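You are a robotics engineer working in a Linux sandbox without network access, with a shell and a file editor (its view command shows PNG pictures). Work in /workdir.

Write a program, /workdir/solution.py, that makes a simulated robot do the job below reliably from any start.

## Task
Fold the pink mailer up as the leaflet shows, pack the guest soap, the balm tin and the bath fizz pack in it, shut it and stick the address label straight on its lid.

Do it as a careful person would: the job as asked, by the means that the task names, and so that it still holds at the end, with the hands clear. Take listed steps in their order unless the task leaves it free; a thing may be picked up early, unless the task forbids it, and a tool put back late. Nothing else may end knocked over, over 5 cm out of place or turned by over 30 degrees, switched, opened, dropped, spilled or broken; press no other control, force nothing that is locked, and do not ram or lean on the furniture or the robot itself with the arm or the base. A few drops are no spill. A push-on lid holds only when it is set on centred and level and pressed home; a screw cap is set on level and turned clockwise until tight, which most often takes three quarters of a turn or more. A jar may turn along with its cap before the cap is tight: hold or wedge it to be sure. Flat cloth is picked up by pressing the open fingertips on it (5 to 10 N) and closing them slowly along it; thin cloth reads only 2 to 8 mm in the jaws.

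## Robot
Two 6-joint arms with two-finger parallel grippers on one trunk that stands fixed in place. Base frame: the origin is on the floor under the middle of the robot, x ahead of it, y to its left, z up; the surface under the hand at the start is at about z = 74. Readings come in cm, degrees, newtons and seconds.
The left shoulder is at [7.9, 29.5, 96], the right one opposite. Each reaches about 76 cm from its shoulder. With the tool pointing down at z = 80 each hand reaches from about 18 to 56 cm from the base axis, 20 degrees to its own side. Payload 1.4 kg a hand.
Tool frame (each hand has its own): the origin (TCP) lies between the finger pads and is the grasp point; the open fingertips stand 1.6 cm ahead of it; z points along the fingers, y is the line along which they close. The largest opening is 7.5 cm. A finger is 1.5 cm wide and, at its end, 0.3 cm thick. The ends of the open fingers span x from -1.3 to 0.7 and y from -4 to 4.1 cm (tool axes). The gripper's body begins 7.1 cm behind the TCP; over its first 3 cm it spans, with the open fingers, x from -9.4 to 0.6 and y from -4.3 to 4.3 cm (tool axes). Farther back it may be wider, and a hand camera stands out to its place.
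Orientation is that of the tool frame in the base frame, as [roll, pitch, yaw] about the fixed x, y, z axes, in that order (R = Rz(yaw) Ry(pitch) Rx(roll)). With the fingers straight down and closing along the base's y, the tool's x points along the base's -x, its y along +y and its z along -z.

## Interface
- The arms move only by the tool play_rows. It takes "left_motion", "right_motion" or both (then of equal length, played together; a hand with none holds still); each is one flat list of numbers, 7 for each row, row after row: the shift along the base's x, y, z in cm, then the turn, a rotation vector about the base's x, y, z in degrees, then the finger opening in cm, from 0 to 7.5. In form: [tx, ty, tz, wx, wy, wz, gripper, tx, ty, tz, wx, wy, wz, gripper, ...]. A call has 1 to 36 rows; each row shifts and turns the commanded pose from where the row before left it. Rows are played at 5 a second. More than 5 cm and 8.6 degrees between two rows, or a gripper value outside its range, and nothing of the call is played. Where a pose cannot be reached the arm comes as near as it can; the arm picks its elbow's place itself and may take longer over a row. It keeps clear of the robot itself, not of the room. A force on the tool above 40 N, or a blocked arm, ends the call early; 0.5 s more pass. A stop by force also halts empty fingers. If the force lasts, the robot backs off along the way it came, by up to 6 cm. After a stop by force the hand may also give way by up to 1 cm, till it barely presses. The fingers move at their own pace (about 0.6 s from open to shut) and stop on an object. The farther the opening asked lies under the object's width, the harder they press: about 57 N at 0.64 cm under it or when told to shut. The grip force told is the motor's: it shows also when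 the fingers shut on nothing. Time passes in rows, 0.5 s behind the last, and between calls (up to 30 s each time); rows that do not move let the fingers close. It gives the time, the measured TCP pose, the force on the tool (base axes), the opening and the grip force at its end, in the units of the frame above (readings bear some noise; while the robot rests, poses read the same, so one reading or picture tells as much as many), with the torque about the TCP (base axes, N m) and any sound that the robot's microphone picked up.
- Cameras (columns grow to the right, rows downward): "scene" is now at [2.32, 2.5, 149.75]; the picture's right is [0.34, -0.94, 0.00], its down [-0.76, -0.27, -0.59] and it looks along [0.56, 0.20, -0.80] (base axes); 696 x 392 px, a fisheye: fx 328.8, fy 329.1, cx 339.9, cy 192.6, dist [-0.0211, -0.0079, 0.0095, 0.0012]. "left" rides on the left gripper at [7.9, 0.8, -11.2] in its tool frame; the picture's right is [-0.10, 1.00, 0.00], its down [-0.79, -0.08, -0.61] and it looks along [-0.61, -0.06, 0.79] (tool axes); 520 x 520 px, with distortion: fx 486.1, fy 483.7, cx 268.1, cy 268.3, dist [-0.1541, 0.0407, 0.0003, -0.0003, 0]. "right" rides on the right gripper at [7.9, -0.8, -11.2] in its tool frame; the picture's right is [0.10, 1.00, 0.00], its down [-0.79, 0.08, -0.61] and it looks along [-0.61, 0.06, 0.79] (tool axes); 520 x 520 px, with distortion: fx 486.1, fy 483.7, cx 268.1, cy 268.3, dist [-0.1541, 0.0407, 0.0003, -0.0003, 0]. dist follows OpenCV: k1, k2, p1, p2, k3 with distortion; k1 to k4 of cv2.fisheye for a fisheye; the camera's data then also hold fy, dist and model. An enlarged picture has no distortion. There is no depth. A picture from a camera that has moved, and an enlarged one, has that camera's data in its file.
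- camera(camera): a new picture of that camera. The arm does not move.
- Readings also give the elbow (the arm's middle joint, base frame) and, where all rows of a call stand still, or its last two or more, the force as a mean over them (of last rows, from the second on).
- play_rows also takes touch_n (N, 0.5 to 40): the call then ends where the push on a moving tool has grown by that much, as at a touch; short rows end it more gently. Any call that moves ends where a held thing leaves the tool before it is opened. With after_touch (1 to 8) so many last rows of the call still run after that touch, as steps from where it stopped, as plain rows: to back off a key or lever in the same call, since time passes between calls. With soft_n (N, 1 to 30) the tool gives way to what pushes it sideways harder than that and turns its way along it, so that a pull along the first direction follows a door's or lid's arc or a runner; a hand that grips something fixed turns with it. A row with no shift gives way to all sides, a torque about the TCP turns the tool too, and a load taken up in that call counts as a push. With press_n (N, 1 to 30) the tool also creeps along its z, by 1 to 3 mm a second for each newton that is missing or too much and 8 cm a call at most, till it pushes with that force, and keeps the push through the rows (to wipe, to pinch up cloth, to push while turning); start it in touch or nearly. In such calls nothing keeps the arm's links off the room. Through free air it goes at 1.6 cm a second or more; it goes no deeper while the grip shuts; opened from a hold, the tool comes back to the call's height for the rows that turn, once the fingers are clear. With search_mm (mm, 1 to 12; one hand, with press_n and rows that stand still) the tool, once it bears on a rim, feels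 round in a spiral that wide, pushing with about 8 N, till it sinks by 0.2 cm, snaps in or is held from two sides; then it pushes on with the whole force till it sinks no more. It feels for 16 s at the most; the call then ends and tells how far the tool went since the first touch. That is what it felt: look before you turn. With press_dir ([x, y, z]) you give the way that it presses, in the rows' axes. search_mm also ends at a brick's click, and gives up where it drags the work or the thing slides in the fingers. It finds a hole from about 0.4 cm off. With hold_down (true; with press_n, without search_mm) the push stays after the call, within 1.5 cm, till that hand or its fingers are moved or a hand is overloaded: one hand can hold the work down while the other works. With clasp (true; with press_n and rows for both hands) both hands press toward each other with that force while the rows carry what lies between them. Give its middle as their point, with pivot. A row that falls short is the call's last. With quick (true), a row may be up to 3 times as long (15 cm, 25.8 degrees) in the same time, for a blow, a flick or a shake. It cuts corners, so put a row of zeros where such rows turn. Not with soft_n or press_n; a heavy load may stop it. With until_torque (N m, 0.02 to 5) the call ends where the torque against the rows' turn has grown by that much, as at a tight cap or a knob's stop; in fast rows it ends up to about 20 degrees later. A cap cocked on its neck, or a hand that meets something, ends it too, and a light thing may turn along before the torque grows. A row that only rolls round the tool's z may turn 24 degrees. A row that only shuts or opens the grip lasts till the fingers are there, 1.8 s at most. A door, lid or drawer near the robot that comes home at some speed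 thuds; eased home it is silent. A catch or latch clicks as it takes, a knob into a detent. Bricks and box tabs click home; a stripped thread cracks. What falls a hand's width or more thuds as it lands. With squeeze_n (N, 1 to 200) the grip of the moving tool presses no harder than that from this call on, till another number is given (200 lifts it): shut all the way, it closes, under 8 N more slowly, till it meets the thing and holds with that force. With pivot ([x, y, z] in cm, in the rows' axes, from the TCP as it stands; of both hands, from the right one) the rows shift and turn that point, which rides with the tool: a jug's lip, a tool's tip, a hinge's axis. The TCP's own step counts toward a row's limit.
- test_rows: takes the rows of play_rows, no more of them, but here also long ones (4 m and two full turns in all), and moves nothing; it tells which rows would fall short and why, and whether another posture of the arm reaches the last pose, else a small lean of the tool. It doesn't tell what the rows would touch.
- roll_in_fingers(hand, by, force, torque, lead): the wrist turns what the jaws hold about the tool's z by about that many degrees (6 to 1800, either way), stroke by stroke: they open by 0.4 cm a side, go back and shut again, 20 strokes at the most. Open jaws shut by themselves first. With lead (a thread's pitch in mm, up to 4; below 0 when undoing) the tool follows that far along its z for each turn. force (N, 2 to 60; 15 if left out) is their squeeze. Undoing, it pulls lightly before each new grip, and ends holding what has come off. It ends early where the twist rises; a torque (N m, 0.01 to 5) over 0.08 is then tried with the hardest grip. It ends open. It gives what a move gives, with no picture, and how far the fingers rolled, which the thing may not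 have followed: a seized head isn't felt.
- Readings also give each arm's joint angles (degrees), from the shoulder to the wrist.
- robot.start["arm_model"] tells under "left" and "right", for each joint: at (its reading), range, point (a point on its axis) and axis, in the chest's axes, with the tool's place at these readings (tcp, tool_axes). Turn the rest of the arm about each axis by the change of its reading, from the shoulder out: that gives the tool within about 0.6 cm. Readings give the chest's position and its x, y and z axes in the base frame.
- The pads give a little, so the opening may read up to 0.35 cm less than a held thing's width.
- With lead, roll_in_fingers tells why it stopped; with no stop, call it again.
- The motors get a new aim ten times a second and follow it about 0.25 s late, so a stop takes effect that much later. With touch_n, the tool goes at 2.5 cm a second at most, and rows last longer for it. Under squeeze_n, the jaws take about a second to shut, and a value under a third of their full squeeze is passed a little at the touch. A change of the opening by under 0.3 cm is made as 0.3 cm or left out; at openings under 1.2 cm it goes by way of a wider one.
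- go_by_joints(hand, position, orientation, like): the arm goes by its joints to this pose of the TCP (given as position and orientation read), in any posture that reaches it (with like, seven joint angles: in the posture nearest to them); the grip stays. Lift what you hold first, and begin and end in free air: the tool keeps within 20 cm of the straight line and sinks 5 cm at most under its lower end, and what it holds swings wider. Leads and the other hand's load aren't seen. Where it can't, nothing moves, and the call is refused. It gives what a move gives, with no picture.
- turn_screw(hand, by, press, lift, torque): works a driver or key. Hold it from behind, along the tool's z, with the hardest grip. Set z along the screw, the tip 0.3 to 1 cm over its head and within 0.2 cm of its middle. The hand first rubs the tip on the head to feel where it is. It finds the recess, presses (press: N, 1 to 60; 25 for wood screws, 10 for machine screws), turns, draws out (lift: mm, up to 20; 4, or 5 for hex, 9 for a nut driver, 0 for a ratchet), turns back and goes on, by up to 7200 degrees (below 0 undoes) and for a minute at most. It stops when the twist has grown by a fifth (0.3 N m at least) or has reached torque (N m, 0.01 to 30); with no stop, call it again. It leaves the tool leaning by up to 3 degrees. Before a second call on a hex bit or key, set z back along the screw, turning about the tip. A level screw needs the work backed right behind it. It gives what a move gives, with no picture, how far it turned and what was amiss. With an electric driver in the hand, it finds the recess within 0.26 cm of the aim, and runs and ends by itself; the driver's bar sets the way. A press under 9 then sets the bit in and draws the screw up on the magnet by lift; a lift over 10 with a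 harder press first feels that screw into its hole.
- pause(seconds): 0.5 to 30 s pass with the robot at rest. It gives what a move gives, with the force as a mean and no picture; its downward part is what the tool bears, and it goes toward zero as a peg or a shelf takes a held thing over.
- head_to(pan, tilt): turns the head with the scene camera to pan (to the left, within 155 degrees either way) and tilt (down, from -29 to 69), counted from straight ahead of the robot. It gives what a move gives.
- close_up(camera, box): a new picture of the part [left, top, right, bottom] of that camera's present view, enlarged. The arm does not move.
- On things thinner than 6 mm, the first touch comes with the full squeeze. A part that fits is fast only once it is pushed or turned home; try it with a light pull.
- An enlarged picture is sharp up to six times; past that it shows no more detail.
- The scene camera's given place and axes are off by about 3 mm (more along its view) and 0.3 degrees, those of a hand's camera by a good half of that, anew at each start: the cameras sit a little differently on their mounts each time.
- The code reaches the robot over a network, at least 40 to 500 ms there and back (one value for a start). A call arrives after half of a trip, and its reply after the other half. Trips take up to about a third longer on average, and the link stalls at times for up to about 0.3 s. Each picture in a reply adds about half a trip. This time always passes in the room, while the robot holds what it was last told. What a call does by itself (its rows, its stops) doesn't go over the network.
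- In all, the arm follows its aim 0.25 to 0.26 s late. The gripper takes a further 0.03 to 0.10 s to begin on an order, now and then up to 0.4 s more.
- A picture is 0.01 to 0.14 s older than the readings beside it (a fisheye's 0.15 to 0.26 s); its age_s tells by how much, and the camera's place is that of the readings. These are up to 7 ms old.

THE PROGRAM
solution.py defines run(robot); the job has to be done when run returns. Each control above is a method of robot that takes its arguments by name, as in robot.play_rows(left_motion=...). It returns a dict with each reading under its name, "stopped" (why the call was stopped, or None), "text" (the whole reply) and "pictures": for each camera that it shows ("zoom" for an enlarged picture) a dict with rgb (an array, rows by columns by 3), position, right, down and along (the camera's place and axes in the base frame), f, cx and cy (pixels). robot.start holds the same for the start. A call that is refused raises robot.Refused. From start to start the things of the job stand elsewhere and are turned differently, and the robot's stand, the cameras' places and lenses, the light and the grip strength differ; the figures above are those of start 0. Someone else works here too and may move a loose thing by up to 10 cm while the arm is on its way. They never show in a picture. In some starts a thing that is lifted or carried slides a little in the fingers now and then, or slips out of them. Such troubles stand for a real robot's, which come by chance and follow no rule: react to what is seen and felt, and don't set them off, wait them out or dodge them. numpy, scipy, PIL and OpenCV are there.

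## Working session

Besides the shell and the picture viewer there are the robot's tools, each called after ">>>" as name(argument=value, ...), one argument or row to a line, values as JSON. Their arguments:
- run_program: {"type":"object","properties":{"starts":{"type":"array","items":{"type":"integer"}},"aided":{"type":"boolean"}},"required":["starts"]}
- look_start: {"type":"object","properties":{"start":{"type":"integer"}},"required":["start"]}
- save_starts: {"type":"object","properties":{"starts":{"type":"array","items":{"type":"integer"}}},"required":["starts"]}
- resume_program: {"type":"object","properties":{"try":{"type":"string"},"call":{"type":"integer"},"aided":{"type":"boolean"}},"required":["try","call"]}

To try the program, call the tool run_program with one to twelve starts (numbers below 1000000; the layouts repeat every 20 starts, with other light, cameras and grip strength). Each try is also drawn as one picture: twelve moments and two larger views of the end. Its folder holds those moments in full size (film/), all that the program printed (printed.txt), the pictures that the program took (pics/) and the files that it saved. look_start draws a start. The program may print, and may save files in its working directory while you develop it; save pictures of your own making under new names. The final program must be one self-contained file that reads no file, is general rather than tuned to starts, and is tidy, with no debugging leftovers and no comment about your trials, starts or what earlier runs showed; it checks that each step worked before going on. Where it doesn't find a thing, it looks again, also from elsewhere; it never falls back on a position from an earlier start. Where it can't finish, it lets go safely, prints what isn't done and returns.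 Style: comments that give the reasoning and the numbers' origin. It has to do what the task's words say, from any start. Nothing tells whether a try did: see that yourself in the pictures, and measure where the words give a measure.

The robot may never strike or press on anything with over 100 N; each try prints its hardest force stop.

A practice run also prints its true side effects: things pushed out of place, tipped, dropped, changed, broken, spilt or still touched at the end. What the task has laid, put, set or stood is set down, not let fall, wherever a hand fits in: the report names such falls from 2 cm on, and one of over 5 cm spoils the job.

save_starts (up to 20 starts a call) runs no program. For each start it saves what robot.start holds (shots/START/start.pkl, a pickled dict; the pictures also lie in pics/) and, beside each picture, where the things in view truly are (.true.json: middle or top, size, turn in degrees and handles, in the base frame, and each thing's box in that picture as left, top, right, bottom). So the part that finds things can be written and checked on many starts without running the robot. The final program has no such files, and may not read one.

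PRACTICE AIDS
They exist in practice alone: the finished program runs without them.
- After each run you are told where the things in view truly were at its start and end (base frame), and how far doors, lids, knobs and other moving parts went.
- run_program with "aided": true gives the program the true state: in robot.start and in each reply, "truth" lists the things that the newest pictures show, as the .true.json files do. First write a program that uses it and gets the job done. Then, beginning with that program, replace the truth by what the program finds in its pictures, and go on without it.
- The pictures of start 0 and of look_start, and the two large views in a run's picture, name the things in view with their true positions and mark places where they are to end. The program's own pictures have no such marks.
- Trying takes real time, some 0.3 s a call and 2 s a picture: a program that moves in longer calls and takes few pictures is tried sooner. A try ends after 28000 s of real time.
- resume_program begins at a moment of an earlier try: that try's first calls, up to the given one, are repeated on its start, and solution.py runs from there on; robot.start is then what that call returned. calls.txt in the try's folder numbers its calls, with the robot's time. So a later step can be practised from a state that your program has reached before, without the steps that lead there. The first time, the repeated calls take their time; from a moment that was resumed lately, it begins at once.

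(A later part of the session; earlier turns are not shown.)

>>> run_program(
  starts=[77,79,80,81,83,84,85,86,87,88],
  aided=true,
)

```text
start 77: the program ran to its end; ended at 832 s after 393 calls; force stops 0; side effects: none; picture: runs/142_start77/film.png
truly, at the start (base frame, cm): pink mailer middle [35.5, -3.0, 74.1], turned -102.0 degrees; guest soap middle [37.2, 29.3, 75.9], turned -81.0 degrees; pink mailer inside top [35.8, -3.1, 74.3], turned -102.0 degrees; balm tin middle [44.9, 30.6, 75.8], turned -81.0 degrees; bath fizz pack middle [52.6, 31.9, 76.0], turned -81.0 degrees; address label middle [41.2, -44.2, 81.5], turned -120.0 degrees; pink mailer right outer wall middle [33.1, -14.3, 74.1], turned to -0.0 degrees (shut 90.0, open 0.0); pink mailer right front ear middle [25.2, -12.1, 74.1], turned to -0.0 degrees (shut 90.0, open 0.0); pink mailer right wall top middle [32.5, -17.2, 74.1], turned to 0.0 degrees (shut 90.0, open 0.0); pink mailer front wall middle [27.4, -1.3, 74.1], turned to 0.0 degrees (shut 90.0, open 0.0); pink mailer left inner wall middle [39.0, 14.0, 74.1], turned to 0.0 degrees (shut 90.0, open 0.0); pink mailer right inner wall middle [31.9, -20.1, 74.1], turned to 0.0 degrees (shut 90.0, open 0.0); pink mailer right back ear middle [41.2, -15.4, 74.1], turned to 0.0 degrees (shut 90.0, open 0.0); pink mailer left wall top middle [38.4, 11.2, 74.1], turned to 0.0 degrees (shut 90.0, open 0.0); pink mailer back wall middle [43.6, -4.7, 74.1], turned to -0.0 degrees (shut 90.0, open 0.0); pink mailer left front ear middle [29.7, 9.4, 74.1], turned to -0.0 degrees (shut 90.0, open 0.0)
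truly, at the end (base frame, cm): pink mailer middle [47.0, 3.2, 74.1], turned -90.0 degrees; address label middle [47.0, 1.0, 79.4], turned -90.0 degrees; label feeder middle [44.5, -46.1, 77.7], turned -119.0 degrees; pink mailer left front ear middle [43.8, 11.7, 76.7], turned to 89.5 degrees (shut 90.0, open 0.0); pink mailer left wall top middle [47.0, 11.8, 79.5], turned to 82.0 degrees (shut 90.0, open 0.0)
truly, parts that move: pink mailer right outer wall turns from 90 (shut) to 0 (open) degrees: -0 at the start, -0.9 to 90.4 on the way, 89.5 at the end; pink mailer right front ear turns from 90 (shut) to 0 (open) degrees: -0 at the start, -24.3 to 170.6 on the way, 89.5 at the end; pink mailer right wall top turns from 90 (shut) to 0 (open) degrees: 0 at the start, -0.1 to 98 on the way, 81.5 at the end; pink mailer front wall turns from 90 (shut) to 0 (open) degrees: 0 at the start, 0 to 145 on the way, 89.1 at the end; pink mailer left inner wall turns from 90 (shut) to 0 (open) degrees: 0 at the start, -0.2 to 99 on the way, 97.1 at the end; pink mailer right inner wall turns from 90 (shut) to 0 (open) degrees: 0 at the start, -0.1 to 109 on the way, 97.6 at the end; pink mailer right back ear turns from 90 (shut) to 0 (open) degrees: 0 at the start, 0 to 168.2 on the way, 89.5 at the end; pink mailer left wall top turns from 90 (shut) to 0 (open) degrees: 0 at the start, -0.3 to 99.3 on the way, 82 at the end

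start 79: the program ran to its end; ended at 846 s after 400 calls; force stops 0; side effects: none; picture: runs/142_start79/film.png
truly, at the start (base frame, cm): pink mailer middle [41.0, -3.0, 74.1], turned -110.0 degrees; guest soap middle [62.7, 36.0, 75.9], turned 119.0 degrees; pink mailer inside top [41.4, -3.2, 74.3], turned -110.0 degrees; balm tin middle [55.9, 32.2, 75.8], turned 119.0 degrees; bath fizz pack middle [49.1, 28.5, 76.0], turned 119.0 degrees; address label middle [44.6, -40.4, 81.5], turned -69.0 degrees; pink mailer right front ear middle [29.6, -10.6, 74.1], turned to -0.0 degrees (shut 90.0, open 0.0); pink mailer right outer wall middle [37.1, -13.9, 74.1], turned to -0.0 degrees (shut 90.0, open 0.0); pink mailer front wall middle [33.2, -0.2, 74.1], turned to 0.0 degrees (shut 90.0, open 0.0); pink mailer right wall top middle [36.1, -16.7, 74.1], turned to 0.0 degrees (shut 90.0, open 0.0); pink mailer right inner wall middle [35.1, -19.4, 74.1], turned to 0.0 degrees (shut 90.0, open 0.0); pink mailer right back ear middle [44.9, -16.1, 74.1], turned to 0.0 degrees (shut 90.0, open 0.0); pink mailer back wall middle [48.8, -5.9, 74.1], turned to -0.0 degrees (shut 90.0, open 0.0); pink mailer left front ear middle [37.0, 10.0, 74.1], turned to -0.0 degrees (shut 90.0, open 0.0); pink mailer left outer wall middle [44.9, 7.8, 74.1], turned to -0.0 degrees (shut 90.0, open 0.0); pink mailer left wall top middle [45.9, 10.6, 74.1], turned to 0.0 degrees (shut 90.0, open 0.0)
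truly, at the end (base frame, cm): pink mailer middle [47.4, 3.5, 74.1], turned -88.0 degrees; address label middle [47.6, 1.4, 79.4], turned -89.0 degrees; label feeder middle [48.2, -39.0, 77.7], turned -69.0 degrees; pink mailer left front ear middle [44.0, 11.9, 76.7], turned to 89.5 degrees (shut 90.0, open 0.0); pink mailer left wall top middle [47.2, 12.0, 79.5], turned to 83.3 degrees (shut 90.0, open 0.0)
truly, parts that move: pink mailer right front ear turns from 90 (shut) to 0 (open) degrees: -0 at the start, -27.9 to 165.3 on the way, 89.5 at the end; pink mailer right outer wall turns from 90 (shut) to 0 (open) degrees: -0 at the start, -1.1 to 90.5 on the way, 89.5 at the end; pink mailer front wall turns from 90 (shut) to 0 (open) degrees: 0 at the start, 0 to 146.8 on the way, 89.2 at the end; pink mailer right wall top turns from 90 (shut) to 0 (open) degrees: 0 at the start, 0 to 99.3 on the way, 82.9 at the end; pink mailer right inner wall turns from 90 (shut) to 0 (open) degrees: 0 at the start, 0 to 99.3 on the way, 96.3 at the end; pink mailer right back ear turns from 90 (shut) to 0 (open) degrees: 0 at the start, 0 to 172 on the way, 89.5 at the end; pink mailer back wall turns from 90 (shut) to 0 (open) degrees: -0 at the start, -0 to 91.2 on the way, 91.2 at the end; pink mailer left front ear turns from 90 (shut) to 0 (open) degrees: -0 at the start, -23.8 to 170.7 on the way, 89.5 at the end

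start 80: the program ran to its end; ended at 905 s after 395 calls; force stops 0; side effects: none; picture: runs/142_start80/film.png
truly, at the start (base frame, cm): pink mailer middle [34.4, -7.5, 74.1], turned -92.0 degrees; guest soap middle [44.9, 43.3, 75.9], turned -178.0 degrees; pink mailer inside top [34.8, -7.5, 74.3], turned -92.0 degrees; balm tin middle [45.1, 35.5, 75.8], turned -178.0 degrees; bath fizz pack middle [45.4, 27.7, 76.0], turned -178.0 degrees; address label middle [45.2, -35.6, 81.5], turned -78.0 degrees; label feeder middle [48.9, -34.8, 77.7], turned -78.0 degrees; pink mailer right inner wall middle [33.8, -24.9, 74.1], turned to 0.0 degrees (shut 90.0, open 0.0); pink mailer right wall top middle [33.9, -21.9, 74.1], turned to 0.0 degrees (shut 90.0, open 0.0); gift board middle [45.1, 35.5, 74.4], turned -178.0 degrees; pink mailer right outer wall middle [34.0, -19.0, 74.1], turned to -0.0 degrees (shut 90.0, open 0.0); pink mailer right back ear middle [42.2, -18.7, 74.1], turned to 0.0 degrees (shut 90.0, open 0.0); pink mailer right front ear middle [25.9, -18.1, 74.1], turned to -0.0 degrees (shut 90.0, open 0.0); pink mailer right lid wing middle [50.6, -17.7, 74.1], turned to 0.0 degrees (shut 90.0, open 0.0); folded blue t-shirt middle [71.7, -47.4, 77.1], turned -89.0 degrees; folded blue t-shirt middle [72.7, -47.0, 75.0], turned -91.0 degrees
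truly, at the end (base frame, cm): pink mailer middle [46.8, 3.5, 74.1], turned -87.0 degrees; address label middle [46.4, 1.4, 79.5], turned -87.0 degrees; label feeder middle [49.0, -34.8, 77.7], turned -78.0 degrees; pink mailer left front ear middle [43.2, 11.8, 76.7], turned to 89.5 degrees (shut 90.0, open 0.0); pink mailer left wall top middle [46.4, 12.0, 79.5], turned to 82.1 degrees (shut 90.0, open 0.0)
truly, parts that move: pink mailer right inner wall turns from 90 (shut) to 0 (open) degrees: 0 at the start, 0 to 105.2 on the way, 97.6 at the end; pink mailer right wall top turns from 90 (shut) to 0 (open) degrees: 0 at the start, 0 to 96.2 on the way, 81.6 at the end; pink mailer right outer wall turns from 90 (shut) to 0 (open) degrees: -0 at the start, -1.4 to 90.5 on the way, 89.5 at the end; pink mailer right back ear turns from 90 (shut) to 0 (open) degrees: 0 at the start, 0 to 168.6 on the way, 89.5 at the end; pink mailer right front ear turns from 90 (shut) to 0 (open) degrees: -0 at the start, -23.9 to 168.8 on the way, 89.5 at the end; pink mailer right lid wing turns from 90 (shut) to 0 (open) degrees: 0 at the start, 0 to 148.1 on the way, 88.8 at the end; pink mailer left inner wall turns from 90 (shut) to 0 (open) degrees: 0 at the start, 0 to 101.6 on the way, 97.1 at the end; pink mailer front wall turns from 90 (shut) to 0 (open) degrees: 0 at the start, 0 to 144.8 on the way, 89.3 at the end

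start 81: the program ran to its end; ended at 872 s after 416 calls; force stops 0; side effects: none; picture: runs/142_start81/film.png
truly, at the start (base frame, cm): pink mailer middle [42.6, -5.9, 74.1], turned -102.0 degrees; guest soap middle [55.0, 27.5, 75.9], turned -25.0 degrees; pink mailer inside top [43.0, -6.0, 74.3], turned -102.0 degrees; balm tin middle [58.3, 34.6, 75.8], turned -25.0 degrees; bath fizz pack middle [61.6, 41.7, 76.0], turned -25.0 degrees; address label middle [46.0, -42.4, 81.5], turned -53.0 degrees; label feeder middle [49.1, -40.1, 77.7], turned -53.0 degrees; pink mailer right inner wall middle [39.1, -22.9, 74.1], turned to 0.0 degrees (shut 90.0, open 0.0); pink mailer right wall top middle [39.7, -20.1, 74.1], turned to 0.0 degrees (shut 90.0, open 0.0); pink mailer right outer wall middle [40.3, -17.1, 74.1], turned to -0.0 degrees (shut 90.0, open 0.0); pink mailer right back ear middle [48.4, -18.3, 74.1], turned to 0.0 degrees (shut 90.0, open 0.0); pink mailer right front ear middle [32.4, -15.0, 74.1], turned to -0.0 degrees (shut 90.0, open 0.0); pink mailer right lid wing middle [56.9, -18.7, 74.1], turned to 0.0 degrees (shut 90.0, open 0.0)
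truly, at the end (base frame, cm): pink mailer middle [46.7, 5.6, 74.1], turned -85.0 degrees; address label middle [46.4, 3.5, 79.5], turned -85.0 degrees; label feeder middle [49.0, -40.1, 77.7], turned -53.0 degrees; pink mailer left wall top middle [45.9, 14.1, 79.5], turned to 81.1 degrees (shut 90.0, open 0.0); pink mailer left front ear middle [42.7, 13.8, 76.7], turned to 89.5 degrees (shut 90.0, open 0.0); pink mailer left outer wall middle [45.9, 14.4, 76.8], turned to 89.5 degrees (shut 90.0, open 0.0); pink mailer left inner wall middle [46.0, 13.7, 77.0], turned to 98.0 degrees (shut 90.0, open 0.0); pink mailer left lid wing middle [46.0, 13.3, 77.3], turned to 88.8 degrees (shut 90.0, open 0.0)
truly, parts that move: pink mailer right inner wall turns from 90 (shut) to 0 (open) degrees: 0 at the start, -0.1 to 103.1 on the way, 95.3 at the end; pink mailer right wall top turns from 90 (shut) to 0 (open) degrees: 0 at the start, -0.2 to 99.2 on the way, 83.8 at the end; pink mailer right outer wall turns from 90 (shut) to 0 (open) degrees: -0 at the start, -0 to 90.5 on the way, 89.5 at the end; pink mailer right back ear turns from 90 (shut) to 0 (open) degrees: 0 at the start, 0 to 170.7 on the way, 89.5 at the end; pink mailer right front ear turns from 90 (shut) to 0 (open) degrees: -0 at the start, -27.8 to 171.5 on the way, 89.5 at the end; pink mailer right lid wing turns from 90 (shut) to 0 (open) degrees: 0 at the start, 0 to 145.5 on the way, 88.8 at the end; pink mailer front wall turns from 90 (shut) to 0 (open) degrees: 0 at the start, 0 to 146.2 on the way, 89.2 at the end; pink mailer back wall turns from 90 (shut) to 0 (open) degrees: -0 at the start, -0 to 91.4 on the way, 91.3 at the end

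start 83: the program ran to its end; ended at 600 s after 279 calls; force stops 0; side effects: none; picture: runs/142_start83/film.png
truly, at the start (base frame, cm): pink mailer middle [40.3, 3.2, 74.1], turned -57.0 degrees; guest soap middle [41.5, 27.7, 75.9], turned -25.0 degrees; pink mailer inside top [40.7, 3.4, 74.3], turned -57.0 degrees; balm tin middle [44.8, 34.8, 75.8], turned -25.0 degrees; bath fizz pack middle [48.1, 41.9, 76.0], turned -25.0 degrees; address label middle [40.2, -42.4, 81.5], turned -69.0 degrees; pink mailer front wall middle [33.4, -1.3, 74.1], turned to 0.0 degrees (shut 90.0, open 0.0); pink mailer right front ear middle [39.5, -10.5, 74.1], turned to -0.0 degrees (shut 90.0, open 0.0); pink mailer left front ear middle [27.5, 7.9, 74.1], turned to -0.0 degrees (shut 90.0, open 0.0); pink mailer left inner wall middle [30.8, 17.8, 74.1], turned to 0.0 degrees (shut 90.0, open 0.0); pink mailer left wall top middle [32.4, 15.3, 74.1], turned to 0.0 degrees (shut 90.0, open 0.0); pink mailer left outer wall middle [34.0, 12.8, 74.1], turned to -0.0 degrees (shut 90.0, open 0.0); pink mailer right outer wall middle [46.7, -6.4, 74.1], turned to -0.0 degrees (shut 90.0, open 0.0); pink mailer left back ear middle [41.2, 16.8, 74.1], turned to 0.0 degrees (shut 90.0, open 0.0); pink mailer right wall top middle [48.3, -8.9, 74.1], turned to 0.0 degrees (shut 90.0, open 0.0); pink mailer right inner wall middle [49.9, -11.4, 74.1], turned to 0.0 degrees (shut 90.0, open 0.0)
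truly, at the end (base frame, cm): pink mailer middle [44.9, -7.4, 78.2], turned -100.0 degrees; pink mailer inside top [45.3, -7.4, 78.0], turned -100.0 degrees; address label middle [40.2, -42.4, 81.5], turned -69.0 degrees; label feeder middle [43.8, -41.1, 77.7], turned -69.0 degrees; pink mailer right inner wall middle [41.9, -24.5, 78.3], turned to 0.9 degrees (shut 90.0, open 0.0); pink mailer right front ear middle [41.1, -17.6, 84.1], turned to 26.8 degrees (shut 90.0, open 0.0); pink mailer right wall top middle [42.3, -21.6, 78.3], turned to 0.7 degrees (shut 90.0, open 0.0); pink mailer right outer wall middle [42.8, -18.7, 78.3], turned to 0.3 degrees (shut 90.0, open 0.0); pink mailer right back ear middle [49.6, -17.6, 76.6], turned to 73.2 degrees (shut 90.0, open 0.0); pink mailer front wall middle [42.1, -6.9, 84.6], turned to 69.9 degrees (shut 90.0, open 0.0)
truly, parts that move: pink mailer front wall turns from 90 (shut) to 0 (open) degrees: 0 at the start, 0 to 144.3 on the way, 69.9 at the end; pink mailer right front ear turns from 90 (shut) to 0 (open) degrees: -0 at the start, -22.3 to 170.9 on the way, 26.8 at the end; pink mailer left front ear turns from 90 (shut) to 0 (open) degrees: -0 at the start, -22.3 to 163.8 on the way, 83.4 at the end; pink mailer left inner wall turns from 90 (shut) to 0 (open) degrees: 0 at the start, -0.7 to 51.1 on the way, 23.3 at the end; pink mailer left wall top turns from 90 (shut) to 0 (open) degrees: 0 at the start, -0.8 to 54 on the way, 26.6 at the end; pink mailer left outer wall turns from 90 (shut) to 0 (open) degrees: -0 at the start, -1.9 to 90.5 on the way, 34 at the end; pink mailer right outer wall turns from 90 (shut) to 0 (open) degrees: -0 at the start, -0 to 3.6 on the way, 0.3 at the end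; pink mailer left back ear turns from 90 (shut) to 0 (open) degrees: 0 at the start, 0 to 166.5 on the way, 86.5 at the end

start 84: the program ran to its end; ended at 877 s after 417 calls; force stops 0; side effects: none; picture: runs/142_start84/film.png
truly, at the start (base frame, cm): pink mailer middle [32.5, -13.1, 74.1], turned -60.0 degrees; guest soap middle [52.5, 33.3, 75.9], turned 112.0 degrees; pink mailer inside top [32.8, -12.9, 74.3], turned -60.0 degrees; balm tin middle [45.3, 30.4, 75.8], turned 112.0 degrees; bath fizz pack middle [38.0, 27.5, 76.0], turned 112.0 degrees; address label middle [42.0, -45.1, 81.5], turned -84.0 degrees; pink mailer left back ear middle [34.1, 0.5, 74.1], turned to 0.0 degrees (shut 90.0, open 0.0); pink mailer left inner wall middle [23.8, 2.0, 74.1], turned to 0.0 degrees (shut 90.0, open 0.0); pink mailer front wall middle [25.3, -17.2, 74.1], turned to 0.0 degrees (shut 90.0, open 0.0); pink mailer left lid wing middle [42.0, 3.5, 74.1], turned to 0.0 degrees (shut 90.0, open 0.0); pink mailer left wall top middle [25.2, -0.6, 74.1], turned to 0.0 degrees (shut 90.0, open 0.0); pink mailer left outer wall middle [26.7, -3.1, 74.1], turned to -0.0 degrees (shut 90.0, open 0.0); pink mailer right front ear middle [30.9, -26.7, 74.1], turned to -0.0 degrees (shut 90.0, open 0.0); pink mailer right outer wall middle [38.2, -23.1, 74.1], turned to -0.0 degrees (shut 90.0, open 0.0); pink mailer back wall middle [39.7, -9.0, 74.1], turned to -0.0 degrees (shut 90.0, open 0.0); pink mailer left front ear middle [19.9, -7.7, 74.1], turned to -0.0 degrees (shut 90.0, open 0.0)
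truly, at the end (base frame, cm): pink mailer middle [48.0, 3.5, 74.1], turned -88.0 degrees; address label middle [47.9, 1.1, 79.5], turned -88.0 degrees; label feeder middle [45.8, -44.6, 77.7], turned -84.0 degrees; pink mailer left front ear middle [44.5, 11.9, 76.7], turned to 89.5 degrees (shut 90.0, open 0.0); pink mailer left wall top middle [47.7, 12.0, 79.5], turned to 82.5 degrees (shut 90.0, open 0.0)
truly, parts that move: pink mailer left back ear turns from 90 (shut) to 0 (open) degrees: 0 at the start, 0 to 172 on the way, 89.5 at the end; pink mailer left inner wall turns from 90 (shut) to 0 (open) degrees: 0 at the start, 0 to 106.4 on the way, 96.7 at the end; pink mailer front wall turns from 90 (shut) to 0 (open) degrees: 0 at the start, 0 to 145.8 on the way, 89.2 at the end; pink mailer left lid wing turns from 90 (shut) to 0 (open) degrees: 0 at the start, 0 to 145.7 on the way, 88.8 at the end; pink mailer left wall top turns from 90 (shut) to 0 (open) degrees: 0 at the start, 0 to 98.7 on the way, 82.5 at the end; pink mailer left outer wall turns from 90 (shut) to 0 (open) degrees: -0 at the start, -1 to 90.4 on the way, 89.5 at the end; pink mailer right front ear turns from 90 (shut) to 0 (open) degrees: -0 at the start, -26.7 to 169.4 on the way, 89.5 at the end; pink mailer right outer wall turns from 90 (shut) to 0 (open) degrees: -0 at the start, -0 to 90.5 on the way, 89.5 at the end

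start 85: the program ran to its end; ended at 968 s after 417 calls; force stops 0; side effects: none; picture: runs/142_start85/film.png
truly, at the start (base frame, cm): pink mailer middle [40.2, -1.0, 74.1], turned -87.0 degrees; guest soap middle [48.1, 23.7, 75.9], turned -64.0 degrees; pink mailer inside top [40.6, -1.0, 74.3], turned -87.0 degrees; balm tin middle [55.1, 27.2, 75.8], turned -64.0 degrees; bath fizz pack middle [62.1, 30.6, 76.0], turned -64.0 degrees; address label middle [48.3, -43.4, 81.5], turned -80.0 degrees; pink mailer right front ear middle [32.5, -12.3, 74.1], turned to -0.0 degrees (shut 90.0, open 0.0); pink mailer right outer wall middle [40.7, -12.5, 74.1], turned to -0.0 degrees (shut 90.0, open 0.0); pink mailer right wall top middle [40.9, -15.5, 74.1], turned to 0.0 degrees (shut 90.0, open 0.0); pink mailer front wall middle [32.0, -1.4, 74.1], turned to 0.0 degrees (shut 90.0, open 0.0); pink mailer right inner wall middle [41.0, -18.4, 74.1], turned to 0.0 degrees (shut 90.0, open 0.0); pink mailer right back ear middle [48.9, -11.6, 74.1], turned to 0.0 degrees (shut 90.0, open 0.0); pink mailer back wall middle [48.5, -0.7, 74.1], turned to -0.0 degrees (shut 90.0, open 0.0); pink mailer left front ear middle [31.6, 9.6, 74.1], turned to -0.0 degrees (shut 90.0, open 0.0); pink mailer left outer wall middle [39.7, 10.5, 74.1], turned to -0.0 degrees (shut 90.0, open 0.0); pink mailer right lid wing middle [57.2, -9.9, 74.1], turned to 0.0 degrees (shut 90.0, open 0.0)
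truly, at the end (base frame, cm): pink mailer middle [47.8, 3.0, 74.1], turned -90.0 degrees; address label middle [47.2, 0.7, 79.4], turned -90.0 degrees; label feeder middle [52.1, -42.7, 77.7], turned -80.0 degrees; gift board middle [55.1, 27.2, 74.4], turned -64.0 degrees; pink mailer left front ear middle [44.6, 11.5, 76.7], turned to 89.5 degrees (shut 90.0, open 0.0)
truly, parts that move: pink mailer right front ear turns from 90 (shut) to 0 (open) degrees: -0 at the start, -37.4 to 168.6 on the way, 89.5 at the end; pink mailer right outer wall turns from 90 (shut) to 0 (open) degrees: -0 at the start, -0.6 to 90.5 on the way, 89.5 at the end; pink mailer right wall top turns from 90 (shut) to 0 (open) degrees: 0 at the start, -0.1 to 99.5 on the way, 81.7 at the end; pink mailer front wall turns from 90 (shut) to 0 (open) degrees: 0 at the start, 0 to 149 on the way, 89.3 at the end; pink mailer right inner wall turns from 90 (shut) to 0 (open) degrees: 0 at the start, 0 to 103.8 on the way, 97.5 at the end; pink mailer right back ear turns from 90 (shut) to 0 (open) degrees: 0 at the start, 0 to 169.1 on the way, 89.5 at the end; pink mailer back wall turns from 90 (shut) to 0 (open) degrees: -0 at the start, -0 to 91.3 on the way, 91.2 at the end; pink mailer left front ear turns from 90 (shut) to 0 (open) degrees: -0 at the start, -37.4 to 168.1 on the way, 89.5 at the end

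start 86: the program ran to its end; ended at 1022 s after 459 calls; force stops 1, the hardest at 43 N; side effects: none; picture: runs/142_start86/film.png
truly, at the start (base frame, cm): pink mailer middle [23.5, 8.1, 74.1], turned -57.0 degrees; guest soap middle [22.4, 47.4, 75.9], turned -150.0 degrees; pink mailer inside top [23.8, 8.3, 74.3], turned -57.0 degrees; balm tin middle [26.3, 40.7, 75.8], turned -150.0 degrees; bath fizz pack middle [30.3, 34.0, 76.0], turned -150.0 degrees; address label middle [23.6, -27.4, 81.5], turned -115.0 degrees; pink mailer right outer wall middle [29.8, -1.6, 74.1], turned to -0.0 degrees (shut 90.0, open 0.0); pink mailer right wall top middle [31.4, -4.1, 74.1], turned to 0.0 degrees (shut 90.0, open 0.0); pink mailer right back ear middle [36.3, 3.3, 74.1], turned to 0.0 degrees (shut 90.0, open 0.0); pink mailer right front ear middle [22.6, -5.6, 74.1], turned to -0.0 degrees (shut 90.0, open 0.0); pink mailer back wall middle [30.5, 12.6, 74.1], turned to -0.0 degrees (shut 90.0, open 0.0); pink mailer front wall middle [16.6, 3.5, 74.1], turned to 0.0 degrees (shut 90.0, open 0.0); pink mailer right inner wall middle [33.0, -6.6, 74.1], turned to 0.0 degrees (shut 90.0, open 0.0); pink mailer right lid wing middle [42.6, 9.0, 74.1], turned to 0.0 degrees (shut 90.0, open 0.0); pink mailer lid middle [37.3, 17.0, 74.1], turned to -0.0 degrees (shut 90.0, open 0.0); pink mailer left outer wall middle [17.2, 17.7, 74.1], turned to -0.0 degrees (shut 90.0, open 0.0)
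truly, at the end (base frame, cm): pink mailer middle [37.6, -1.2, 74.1], turned -89.0 degrees; pink mailer inside top [38.0, -1.2, 74.3], turned -89.0 degrees; label feeder middle [27.0, -29.0, 77.7], turned -115.0 degrees; pink mailer right inner wall middle [38.0, -18.6, 74.2], turned to 0.1 degrees (shut 90.0, open 0.0); pink mailer right wall top middle [37.9, -15.7, 74.2], turned to 0.2 degrees (shut 90.0, open 0.0); mailer leaflet middle [60.1, 34.4, 87.3], turned -74.0 degrees; pink mailer left wall top middle [37.3, 11.1, 78.6], turned to 8.7 degrees (shut 90.0, open 0.0); pink mailer left inner wall middle [37.4, 9.3, 80.6], turned to 79.1 degrees (shut 90.0, open 0.0); pink mailer right outer wall middle [37.9, -12.7, 74.2], turned to 0.5 degrees (shut 90.0, open 0.0); pink mailer right front ear middle [34.6, -9.9, 76.7], turned to 86.6 degrees (shut 90.0, open 0.0); folded blue t-shirt middle [61.7, -37.5, 77.1], turned -89.0 degrees; pink mailer left outer wall middle [37.4, 9.3, 76.2], turned to 51.5 degrees (shut 90.0, open 0.0)
truly, parts that move: pink mailer right outer wall turns from 90 (shut) to 0 (open) degrees: -0 at the start, -0 to 5.2 on the way, 0.5 at the end; pink mailer right wall top turns from 90 (shut) to 0 (open) degrees: 0 at the start, -0.1 to 0.3 on the way, 0.2 at the end; pink mailer right back ear turns from 90 (shut) to 0 (open) degrees: 0 at the start, 0 to 172 on the way, 87.8 at the end; pink mailer right front ear turns from 90 (shut) to 0 (open) degrees: -0 at the start, -51.9 to 169.2 on the way, 86.6 at the end; pink mailer back wall turns from 90 (shut) to 0 (open) degrees: -0 at the start, -0 to 91.5 on the way, 46.5 at the end; pink mailer front wall turns from 90 (shut) to 0 (open) degrees: 0 at the start, 0 to 152.9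 on the way, 90.3 at the end; pink mailer right inner wall turns from 90 (shut) to 0 (open) degrees: 0 at the start, 0 to 0.2 on the way, 0.1 at the end; pink mailer right lid wing turns from 90 (shut) to 0 (open) degrees: 0 at the start, -1.5 to 0 on the way, -1.5 at the end

start 87: the program ran to its end; ended at 947 s after 428 calls; force stops 1, the hardest at 40 N; side effects: none; picture: runs/142_start87/film.png
truly, at the start (base frame, cm): pink mailer middle [26.9, -9.9, 74.1], turned -97.0 degrees; guest soap middle [41.9, 34.3, 75.9], turned 140.0 degrees; pink mailer inside top [27.3, -10.0, 74.3], turned -97.0 degrees; balm tin middle [36.9, 28.3, 75.8], turned 140.0 degrees; bath fizz pack middle [31.9, 22.3, 76.0], turned 140.0 degrees; address label middle [35.5, -37.8, 81.5], turned -72.0 degrees; pink mailer back wall middle [35.1, -10.9, 74.1], turned to -0.0 degrees (shut 90.0, open 0.0); pink mailer left inner wall middle [29.0, 7.4, 74.1], turned to 0.0 degrees (shut 90.0, open 0.0); pink mailer left wall top middle [28.6, 4.5, 74.1], turned to 0.0 degrees (shut 90.0, open 0.0); pink mailer left back ear middle [36.3, 0.0, 74.1], turned to 0.0 degrees (shut 90.0, open 0.0); pink mailer left outer wall middle [28.3, 1.5, 74.1], turned to -0.0 degrees (shut 90.0, open 0.0); pink mailer lid middle [43.2, -11.9, 74.1], turned to -0.0 degrees (shut 90.0, open 0.0); pink mailer front wall middle [18.7, -8.9, 74.1], turned to 0.0 degrees (shut 90.0, open 0.0); pink mailer right back ear middle [33.7, -21.8, 74.1], turned to 0.0 degrees (shut 90.0, open 0.0); pink mailer left lid wing middle [44.5, -2.4, 74.1], turned to 0.0 degrees (shut 90.0, open 0.0); pink mailer right outer wall middle [25.5, -21.3, 74.1], turned to -0.0 degrees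 (shut 90.0, open 0.0)
truly, at the end (base frame, cm): pink mailer middle [46.8, 3.5, 74.1], turned -87.0 degrees; address label middle [45.3, 1.2, 79.4], turned -89.0 degrees; label feeder middle [39.1, -36.6, 77.7], turned -72.0 degrees; gift board middle [36.9, 28.9, 74.4], turned 139.0 degrees; pink mailer left front ear middle [43.2, 11.9, 76.7], turned to 89.5 degrees (shut 90.0, open 0.0); pink mailer left wall top middle [46.4, 12.0, 79.5], turned to 82.3 degrees (shut 90.0, open 0.0)
truly, parts that move: pink mailer back wall turns from 90 (shut) to 0 (open) degrees: -0 at the start, -0 to 91.2 on the way, 91.2 at the end; pink mailer left inner wall turns from 90 (shut) to 0 (open) degrees: 0 at the start, -0.2 to 109.3 on the way, 96.8 at the end; pink mailer left wall top turns from 90 (shut) to 0 (open) degrees: 0 at the start, -0.4 to 98.8 on the way, 82.3 at the end; pink mailer left back ear turns from 90 (shut) to 0 (open) degrees: 0 at the start, 0 to 171.5 on the way, 89.5 at the end; pink mailer left outer wall turns from 90 (shut) to 0 (open) degrees: -0 at the start, -1.3 to 90.5 on the way, 89.5 at the end; pink mailer lid turns from 90 (shut) to 0 (open) degrees: -0 at the start, -4.3 to 91.2 on the way, 91.2 at the end; pink mailer front wall turns from 90 (shut) to 0 (open) degrees: 0 at the start, 0 to 143.1 on the way, 89.3 at the end; pink mailer right back ear turns from 90 (shut) to 0 (open) degrees: 0 at the start, 0 to 172 on the way, 89.5 at the end

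start 88: the program ran to its end; ended at 931 s after 398 calls; force stops 0; side effects: none; picture: runs/142_start88/film.png
truly, at the start (base frame, cm): pink mailer middle [39.9, 10.6, 74.1], turned -79.0 degrees; guest soap middle [46.0, 48.1, 75.9], turned 107.0 degrees; pink mailer inside top [40.3, 10.7, 74.3], turned -79.0 degrees; balm tin middle [38.5, 45.9, 75.8], turned 106.0 degrees; bath fizz pack middle [31.0, 43.7, 76.0], turned 107.0 degrees; address label middle [37.1, -31.7, 81.5], turned -55.0 degrees; label feeder middle [40.2, -29.5, 77.7], turned -55.0 degrees; gift board middle [38.5, 45.9, 74.4], turned 107.0 degrees; pink mailer right inner wall middle [43.2, -6.5, 74.1], turned to 0.0 degrees (shut 90.0, open 0.0); pink mailer right wall top middle [42.6, -3.6, 74.1], turned to 0.0 degrees (shut 90.0, open 0.0); pink mailer right front ear middle [33.9, -1.7, 74.1], turned to -0.0 degrees (shut 90.0, open 0.0); pink mailer right outer wall middle [42.1, -0.7, 74.1], turned to -0.0 degrees (shut 90.0, open 0.0); pink mailer left inner wall middle [36.7, 27.7, 74.1], turned to 0.0 degrees (shut 90.0, open 0.0); pink mailer left wall top middle [37.3, 24.9, 74.1], turned to 0.0 degrees (shut 90.0, open 0.0); folded blue t-shirt middle [71.7, -37.5, 77.1], turned -89.0 degrees; pink mailer left front ear middle [29.9, 19.9, 74.1], turned to -0.0 degrees (shut 90.0, open 0.0)
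truly, at the end (base frame, cm): pink mailer middle [47.3, 3.0, 74.1], turned -90.0 degrees; address label middle [47.1, 1.1, 79.4], turned -91.0 degrees; label feeder middle [40.2, -29.5, 77.7], turned -55.0 degrees; pink mailer left front ear middle [44.2, 11.6, 76.7], turned to 89.5 degrees (shut 90.0, open 0.0)
truly, parts that move: pink mailer right inner wall turns from 90 (shut) to 0 (open) degrees: 0 at the start, -0.3 to 105 on the way, 98.4 at the end; pink mailer right wall top turns from 90 (shut) to 0 (open) degrees: 0 at the start, -0.4 to 99.2 on the way, 80.7 at the end; pink mailer right front ear turns from 90 (shut) to 0 (open) degrees: -0 at the start, -60 to 166.5 on the way, 89.5 at the end; pink mailer right outer wall turns from 90 (shut) to 0 (open) degrees: -0 at the start, -1.2 to 90.5 on the way, 89.5 at the end; pink mailer left inner wall turns from 90 (shut) to 0 (open) degrees: 0 at the start, -0.1 to 109.3 on the way, 97.8 at the end; pink mailer left wall top turns from 90 (shut) to 0 (open) degrees: 0 at the start, -0.1 to 97.5 on the way, 81.3 at the end; pink mailer left front ear turns from 90 (shut) to 0 (open) degrees: -0 at the start, -60 to 171.1 on the way, 89.5 at the end; pink mailer left outer wall turns from 90 (shut) to 0 (open) degrees: -0 at the start, -1.3 to 90.5 on the way, 89.5 at the end
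```

```bash
cd /workdir; cat S P Q PC; ./S 142 | grep -v "SEE\|nominal\|lid 90" | sed -E 's/<[a-z_]+ [0-9]+[^>]*>//g' | grep -v '^ *$' | cut -c1-220
```

```text
#!/usr/bin/env python3
# S run-prefix : events of a batch; angles at the ends of stages
import sys,re,glob
for d in sorted(glob.glob(f'/workdir/runs/{sys.argv[1]}*')):
    old={}; new={}; out=['#### '+d.split('/')[-1]]
    for l in open(d+'/log.txt'):
        l=l.strip()
        if re.match(r'\d+ @',l): new={k:int(v) for k,v in re.findall(r'(\w+)[=~](-?\d+)',l)}; n=l.split()[0]
        elif re.match(r'\d+ [lr]\[|(left|right) True|nominal|best|confirm|== x_|.*heard: click, click',l): pass
        elif l.startswith('=='):
            out.append(f"<{l.split()[1]} {l.split()[4]} "+' '.join(f'{k}{v}' for k,v in new.items() if abs(v-old.get(k,0))>4 and k[-1] not in 'oit')+'>'); old=new
        else: out.append('\n  '+re.sub(r'[~^]{4,} ?|np.int64| \(the readings.*','',l)[:170]+'\n')
    print(' '.join(out).replace('\n \n','\n').replace(' >','>'))
#!/bin/bash
# P run from to [cols width step] : log lines of calls from..to; montage of the pictures among them
cd /workdir; d=runs/$1; python3 - "$@" <<'F'
import sys,re,json,subprocess
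d='runs/'+sys.argv[1]; a,b=int(sys.argv[2]),int(sys.argv[3]); old={}
for l in open(d+'/log.txt'):
    m=re.match(r'\s*(?:!! |SEE |confirm )?(\d+) ',l)
    new={k:int(v) for k,v in re.findall(r' (\w+)[=~](-?\d+)',l)}
    if m and a<=int(m[1])<=b:
        l=re.sub(r' (\w+)[=~](-?\d+)',lambda x:x[0] if abs(int(x[2])-old.get(x[1],0))>1 else '',l.rstrip()); print(re.sub(r' r\[[-0-9 ]+\]','',l)[:220])
    if new: old=new
fs=[d+'/pics/'+j[1] for j in map(json.loads,open(d+'/truths.jsonl')) if a<=j[0]<=b]
if len(sys.argv)>4: subprocess.run(['python3','mont.py','pics/m.png',sys.argv[4],sys.argv[5],*[f.replace('.json','.png') for f in fs[::int((sys.argv[6:] or [1])[0])]]])
F
#!/bin/bash
# Q run pattern before after : log slice around the first match
cd /workdir; n=$(grep -n "$2" runs/$1/log.txt | sed -n "${5:-1}p" | cut -d: -f1); c=$(head -$n runs/$1/log.txt | grep -oE '^[0-9]+ ' | tail -1); echo "--- $1 $c $(head -$n runs/$1/log.txt | grep -oE ' (B|F)[=~][0-9]+' | tail -2 | tr -d '\n')"; ./P $1 $((c-$3)) $((c+$4)) | sed -E 's/ box\[[^]]*\] -?[0-9]+\/0//' | cut -c1-170
#!/bin/bash
# PC run : picture number -> call number and time
cd /workdir/runs/$1; paste <(ls pics | grep png | tail -n +4) <(grep -E 'close_up|camera' calls.txt) | awk '{printf "%s:%s(%ds) ", $1, $2, $3}' | sed 's/_zoom.png//g; s/.png//g'; echo
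#### 142_start77       
#### 142_start79       
#### 142_start80    
  lid 87
#### 142_start81     
  route left -0.4 3/60 part 9 left wing -0.5 [55. 27. 81.] [43. -2. 83.]
#### 142_start83    
  Mishap while trying to roll the left wall: the tabs did not click.
  !! 258 ['stopped in row 13 (left hand): the held thing left the tool; the commanded pose is now the measured one']
  Mishap while trying to roll the left wall: the tabs did not click.
  Mishap while trying to roll the left wall: the front wall leans out.
  Mishap while trying to roll the first side: could not roll the left wall.
  Mishap while trying to roll the first side: the mailer has been moved.
  Mishap while trying to roll the first side: there is no way to reach it.
  <run_path>.Failed: could not roll the first side walls until
#### 142_start84    
#### 142_start85     
  !! 265 ['heard: thud', 'stopped in row 9 (left hand): the held thing left the tool; the commanded pose is now the measured one']
  Mishap while trying to pack the guest soap: a move ended early: stopped in row 9 (left hand): the held thing left the tool; the commanded pose is now the measured one.
#### 142_start86   
  !! 216 ['stopped in row 1 (left hand): the force on the tool passed its limit at 43 N
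  Mishap while trying to roll the left wall: a move ended early: stopped in row 1 (left hand): the force on the tool passed its limit at 43 N
  Mishap while trying to roll the left wall: the tabs did not click.
  !! 261 ['stopped in row 1 (left hand): the held thing left the tool; the commanded pose is now the measured one']
  Mishap while trying to roll the left wall: the tabs did not click.
  Mishap while trying to roll the first side: could not roll the left wall.
  !! 307 ['stopped in row 1 (left hand): the held thing left the tool; the commanded pose is now the measured one']
  Mishap while trying to roll the left wall: the tabs did not click.
  Mishap while trying to roll the left wall: the inner wall has not gone down.
  Mishap while trying to roll the left wall: the tabs did not click.
  Mishap while trying to roll the first side: could not roll the left wall.
  Mishap while trying to roll the left wall: the inner wall has not gone down.
  Mishap while trying to roll the left wall: the tabs did not click.
  Mishap while trying to roll the left wall: the inner wall has not gone down.
  Mishap while trying to roll the first side: could not roll the left wall.
  <run_path>.Failed: could not roll the first side walls until
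#### 142_start87   
  !! 121 ['stopped in row 1 (right hand): the force on the tool passed its limit at 40 N
  Mishap while trying to raise the front wall: a move ended early: stopped in row 1 (right hand): the force on the tool passed its limit at 40 N
  <run_path>.Failed: the label does not sit straight on the lid label expect
#### 142_start88       
```

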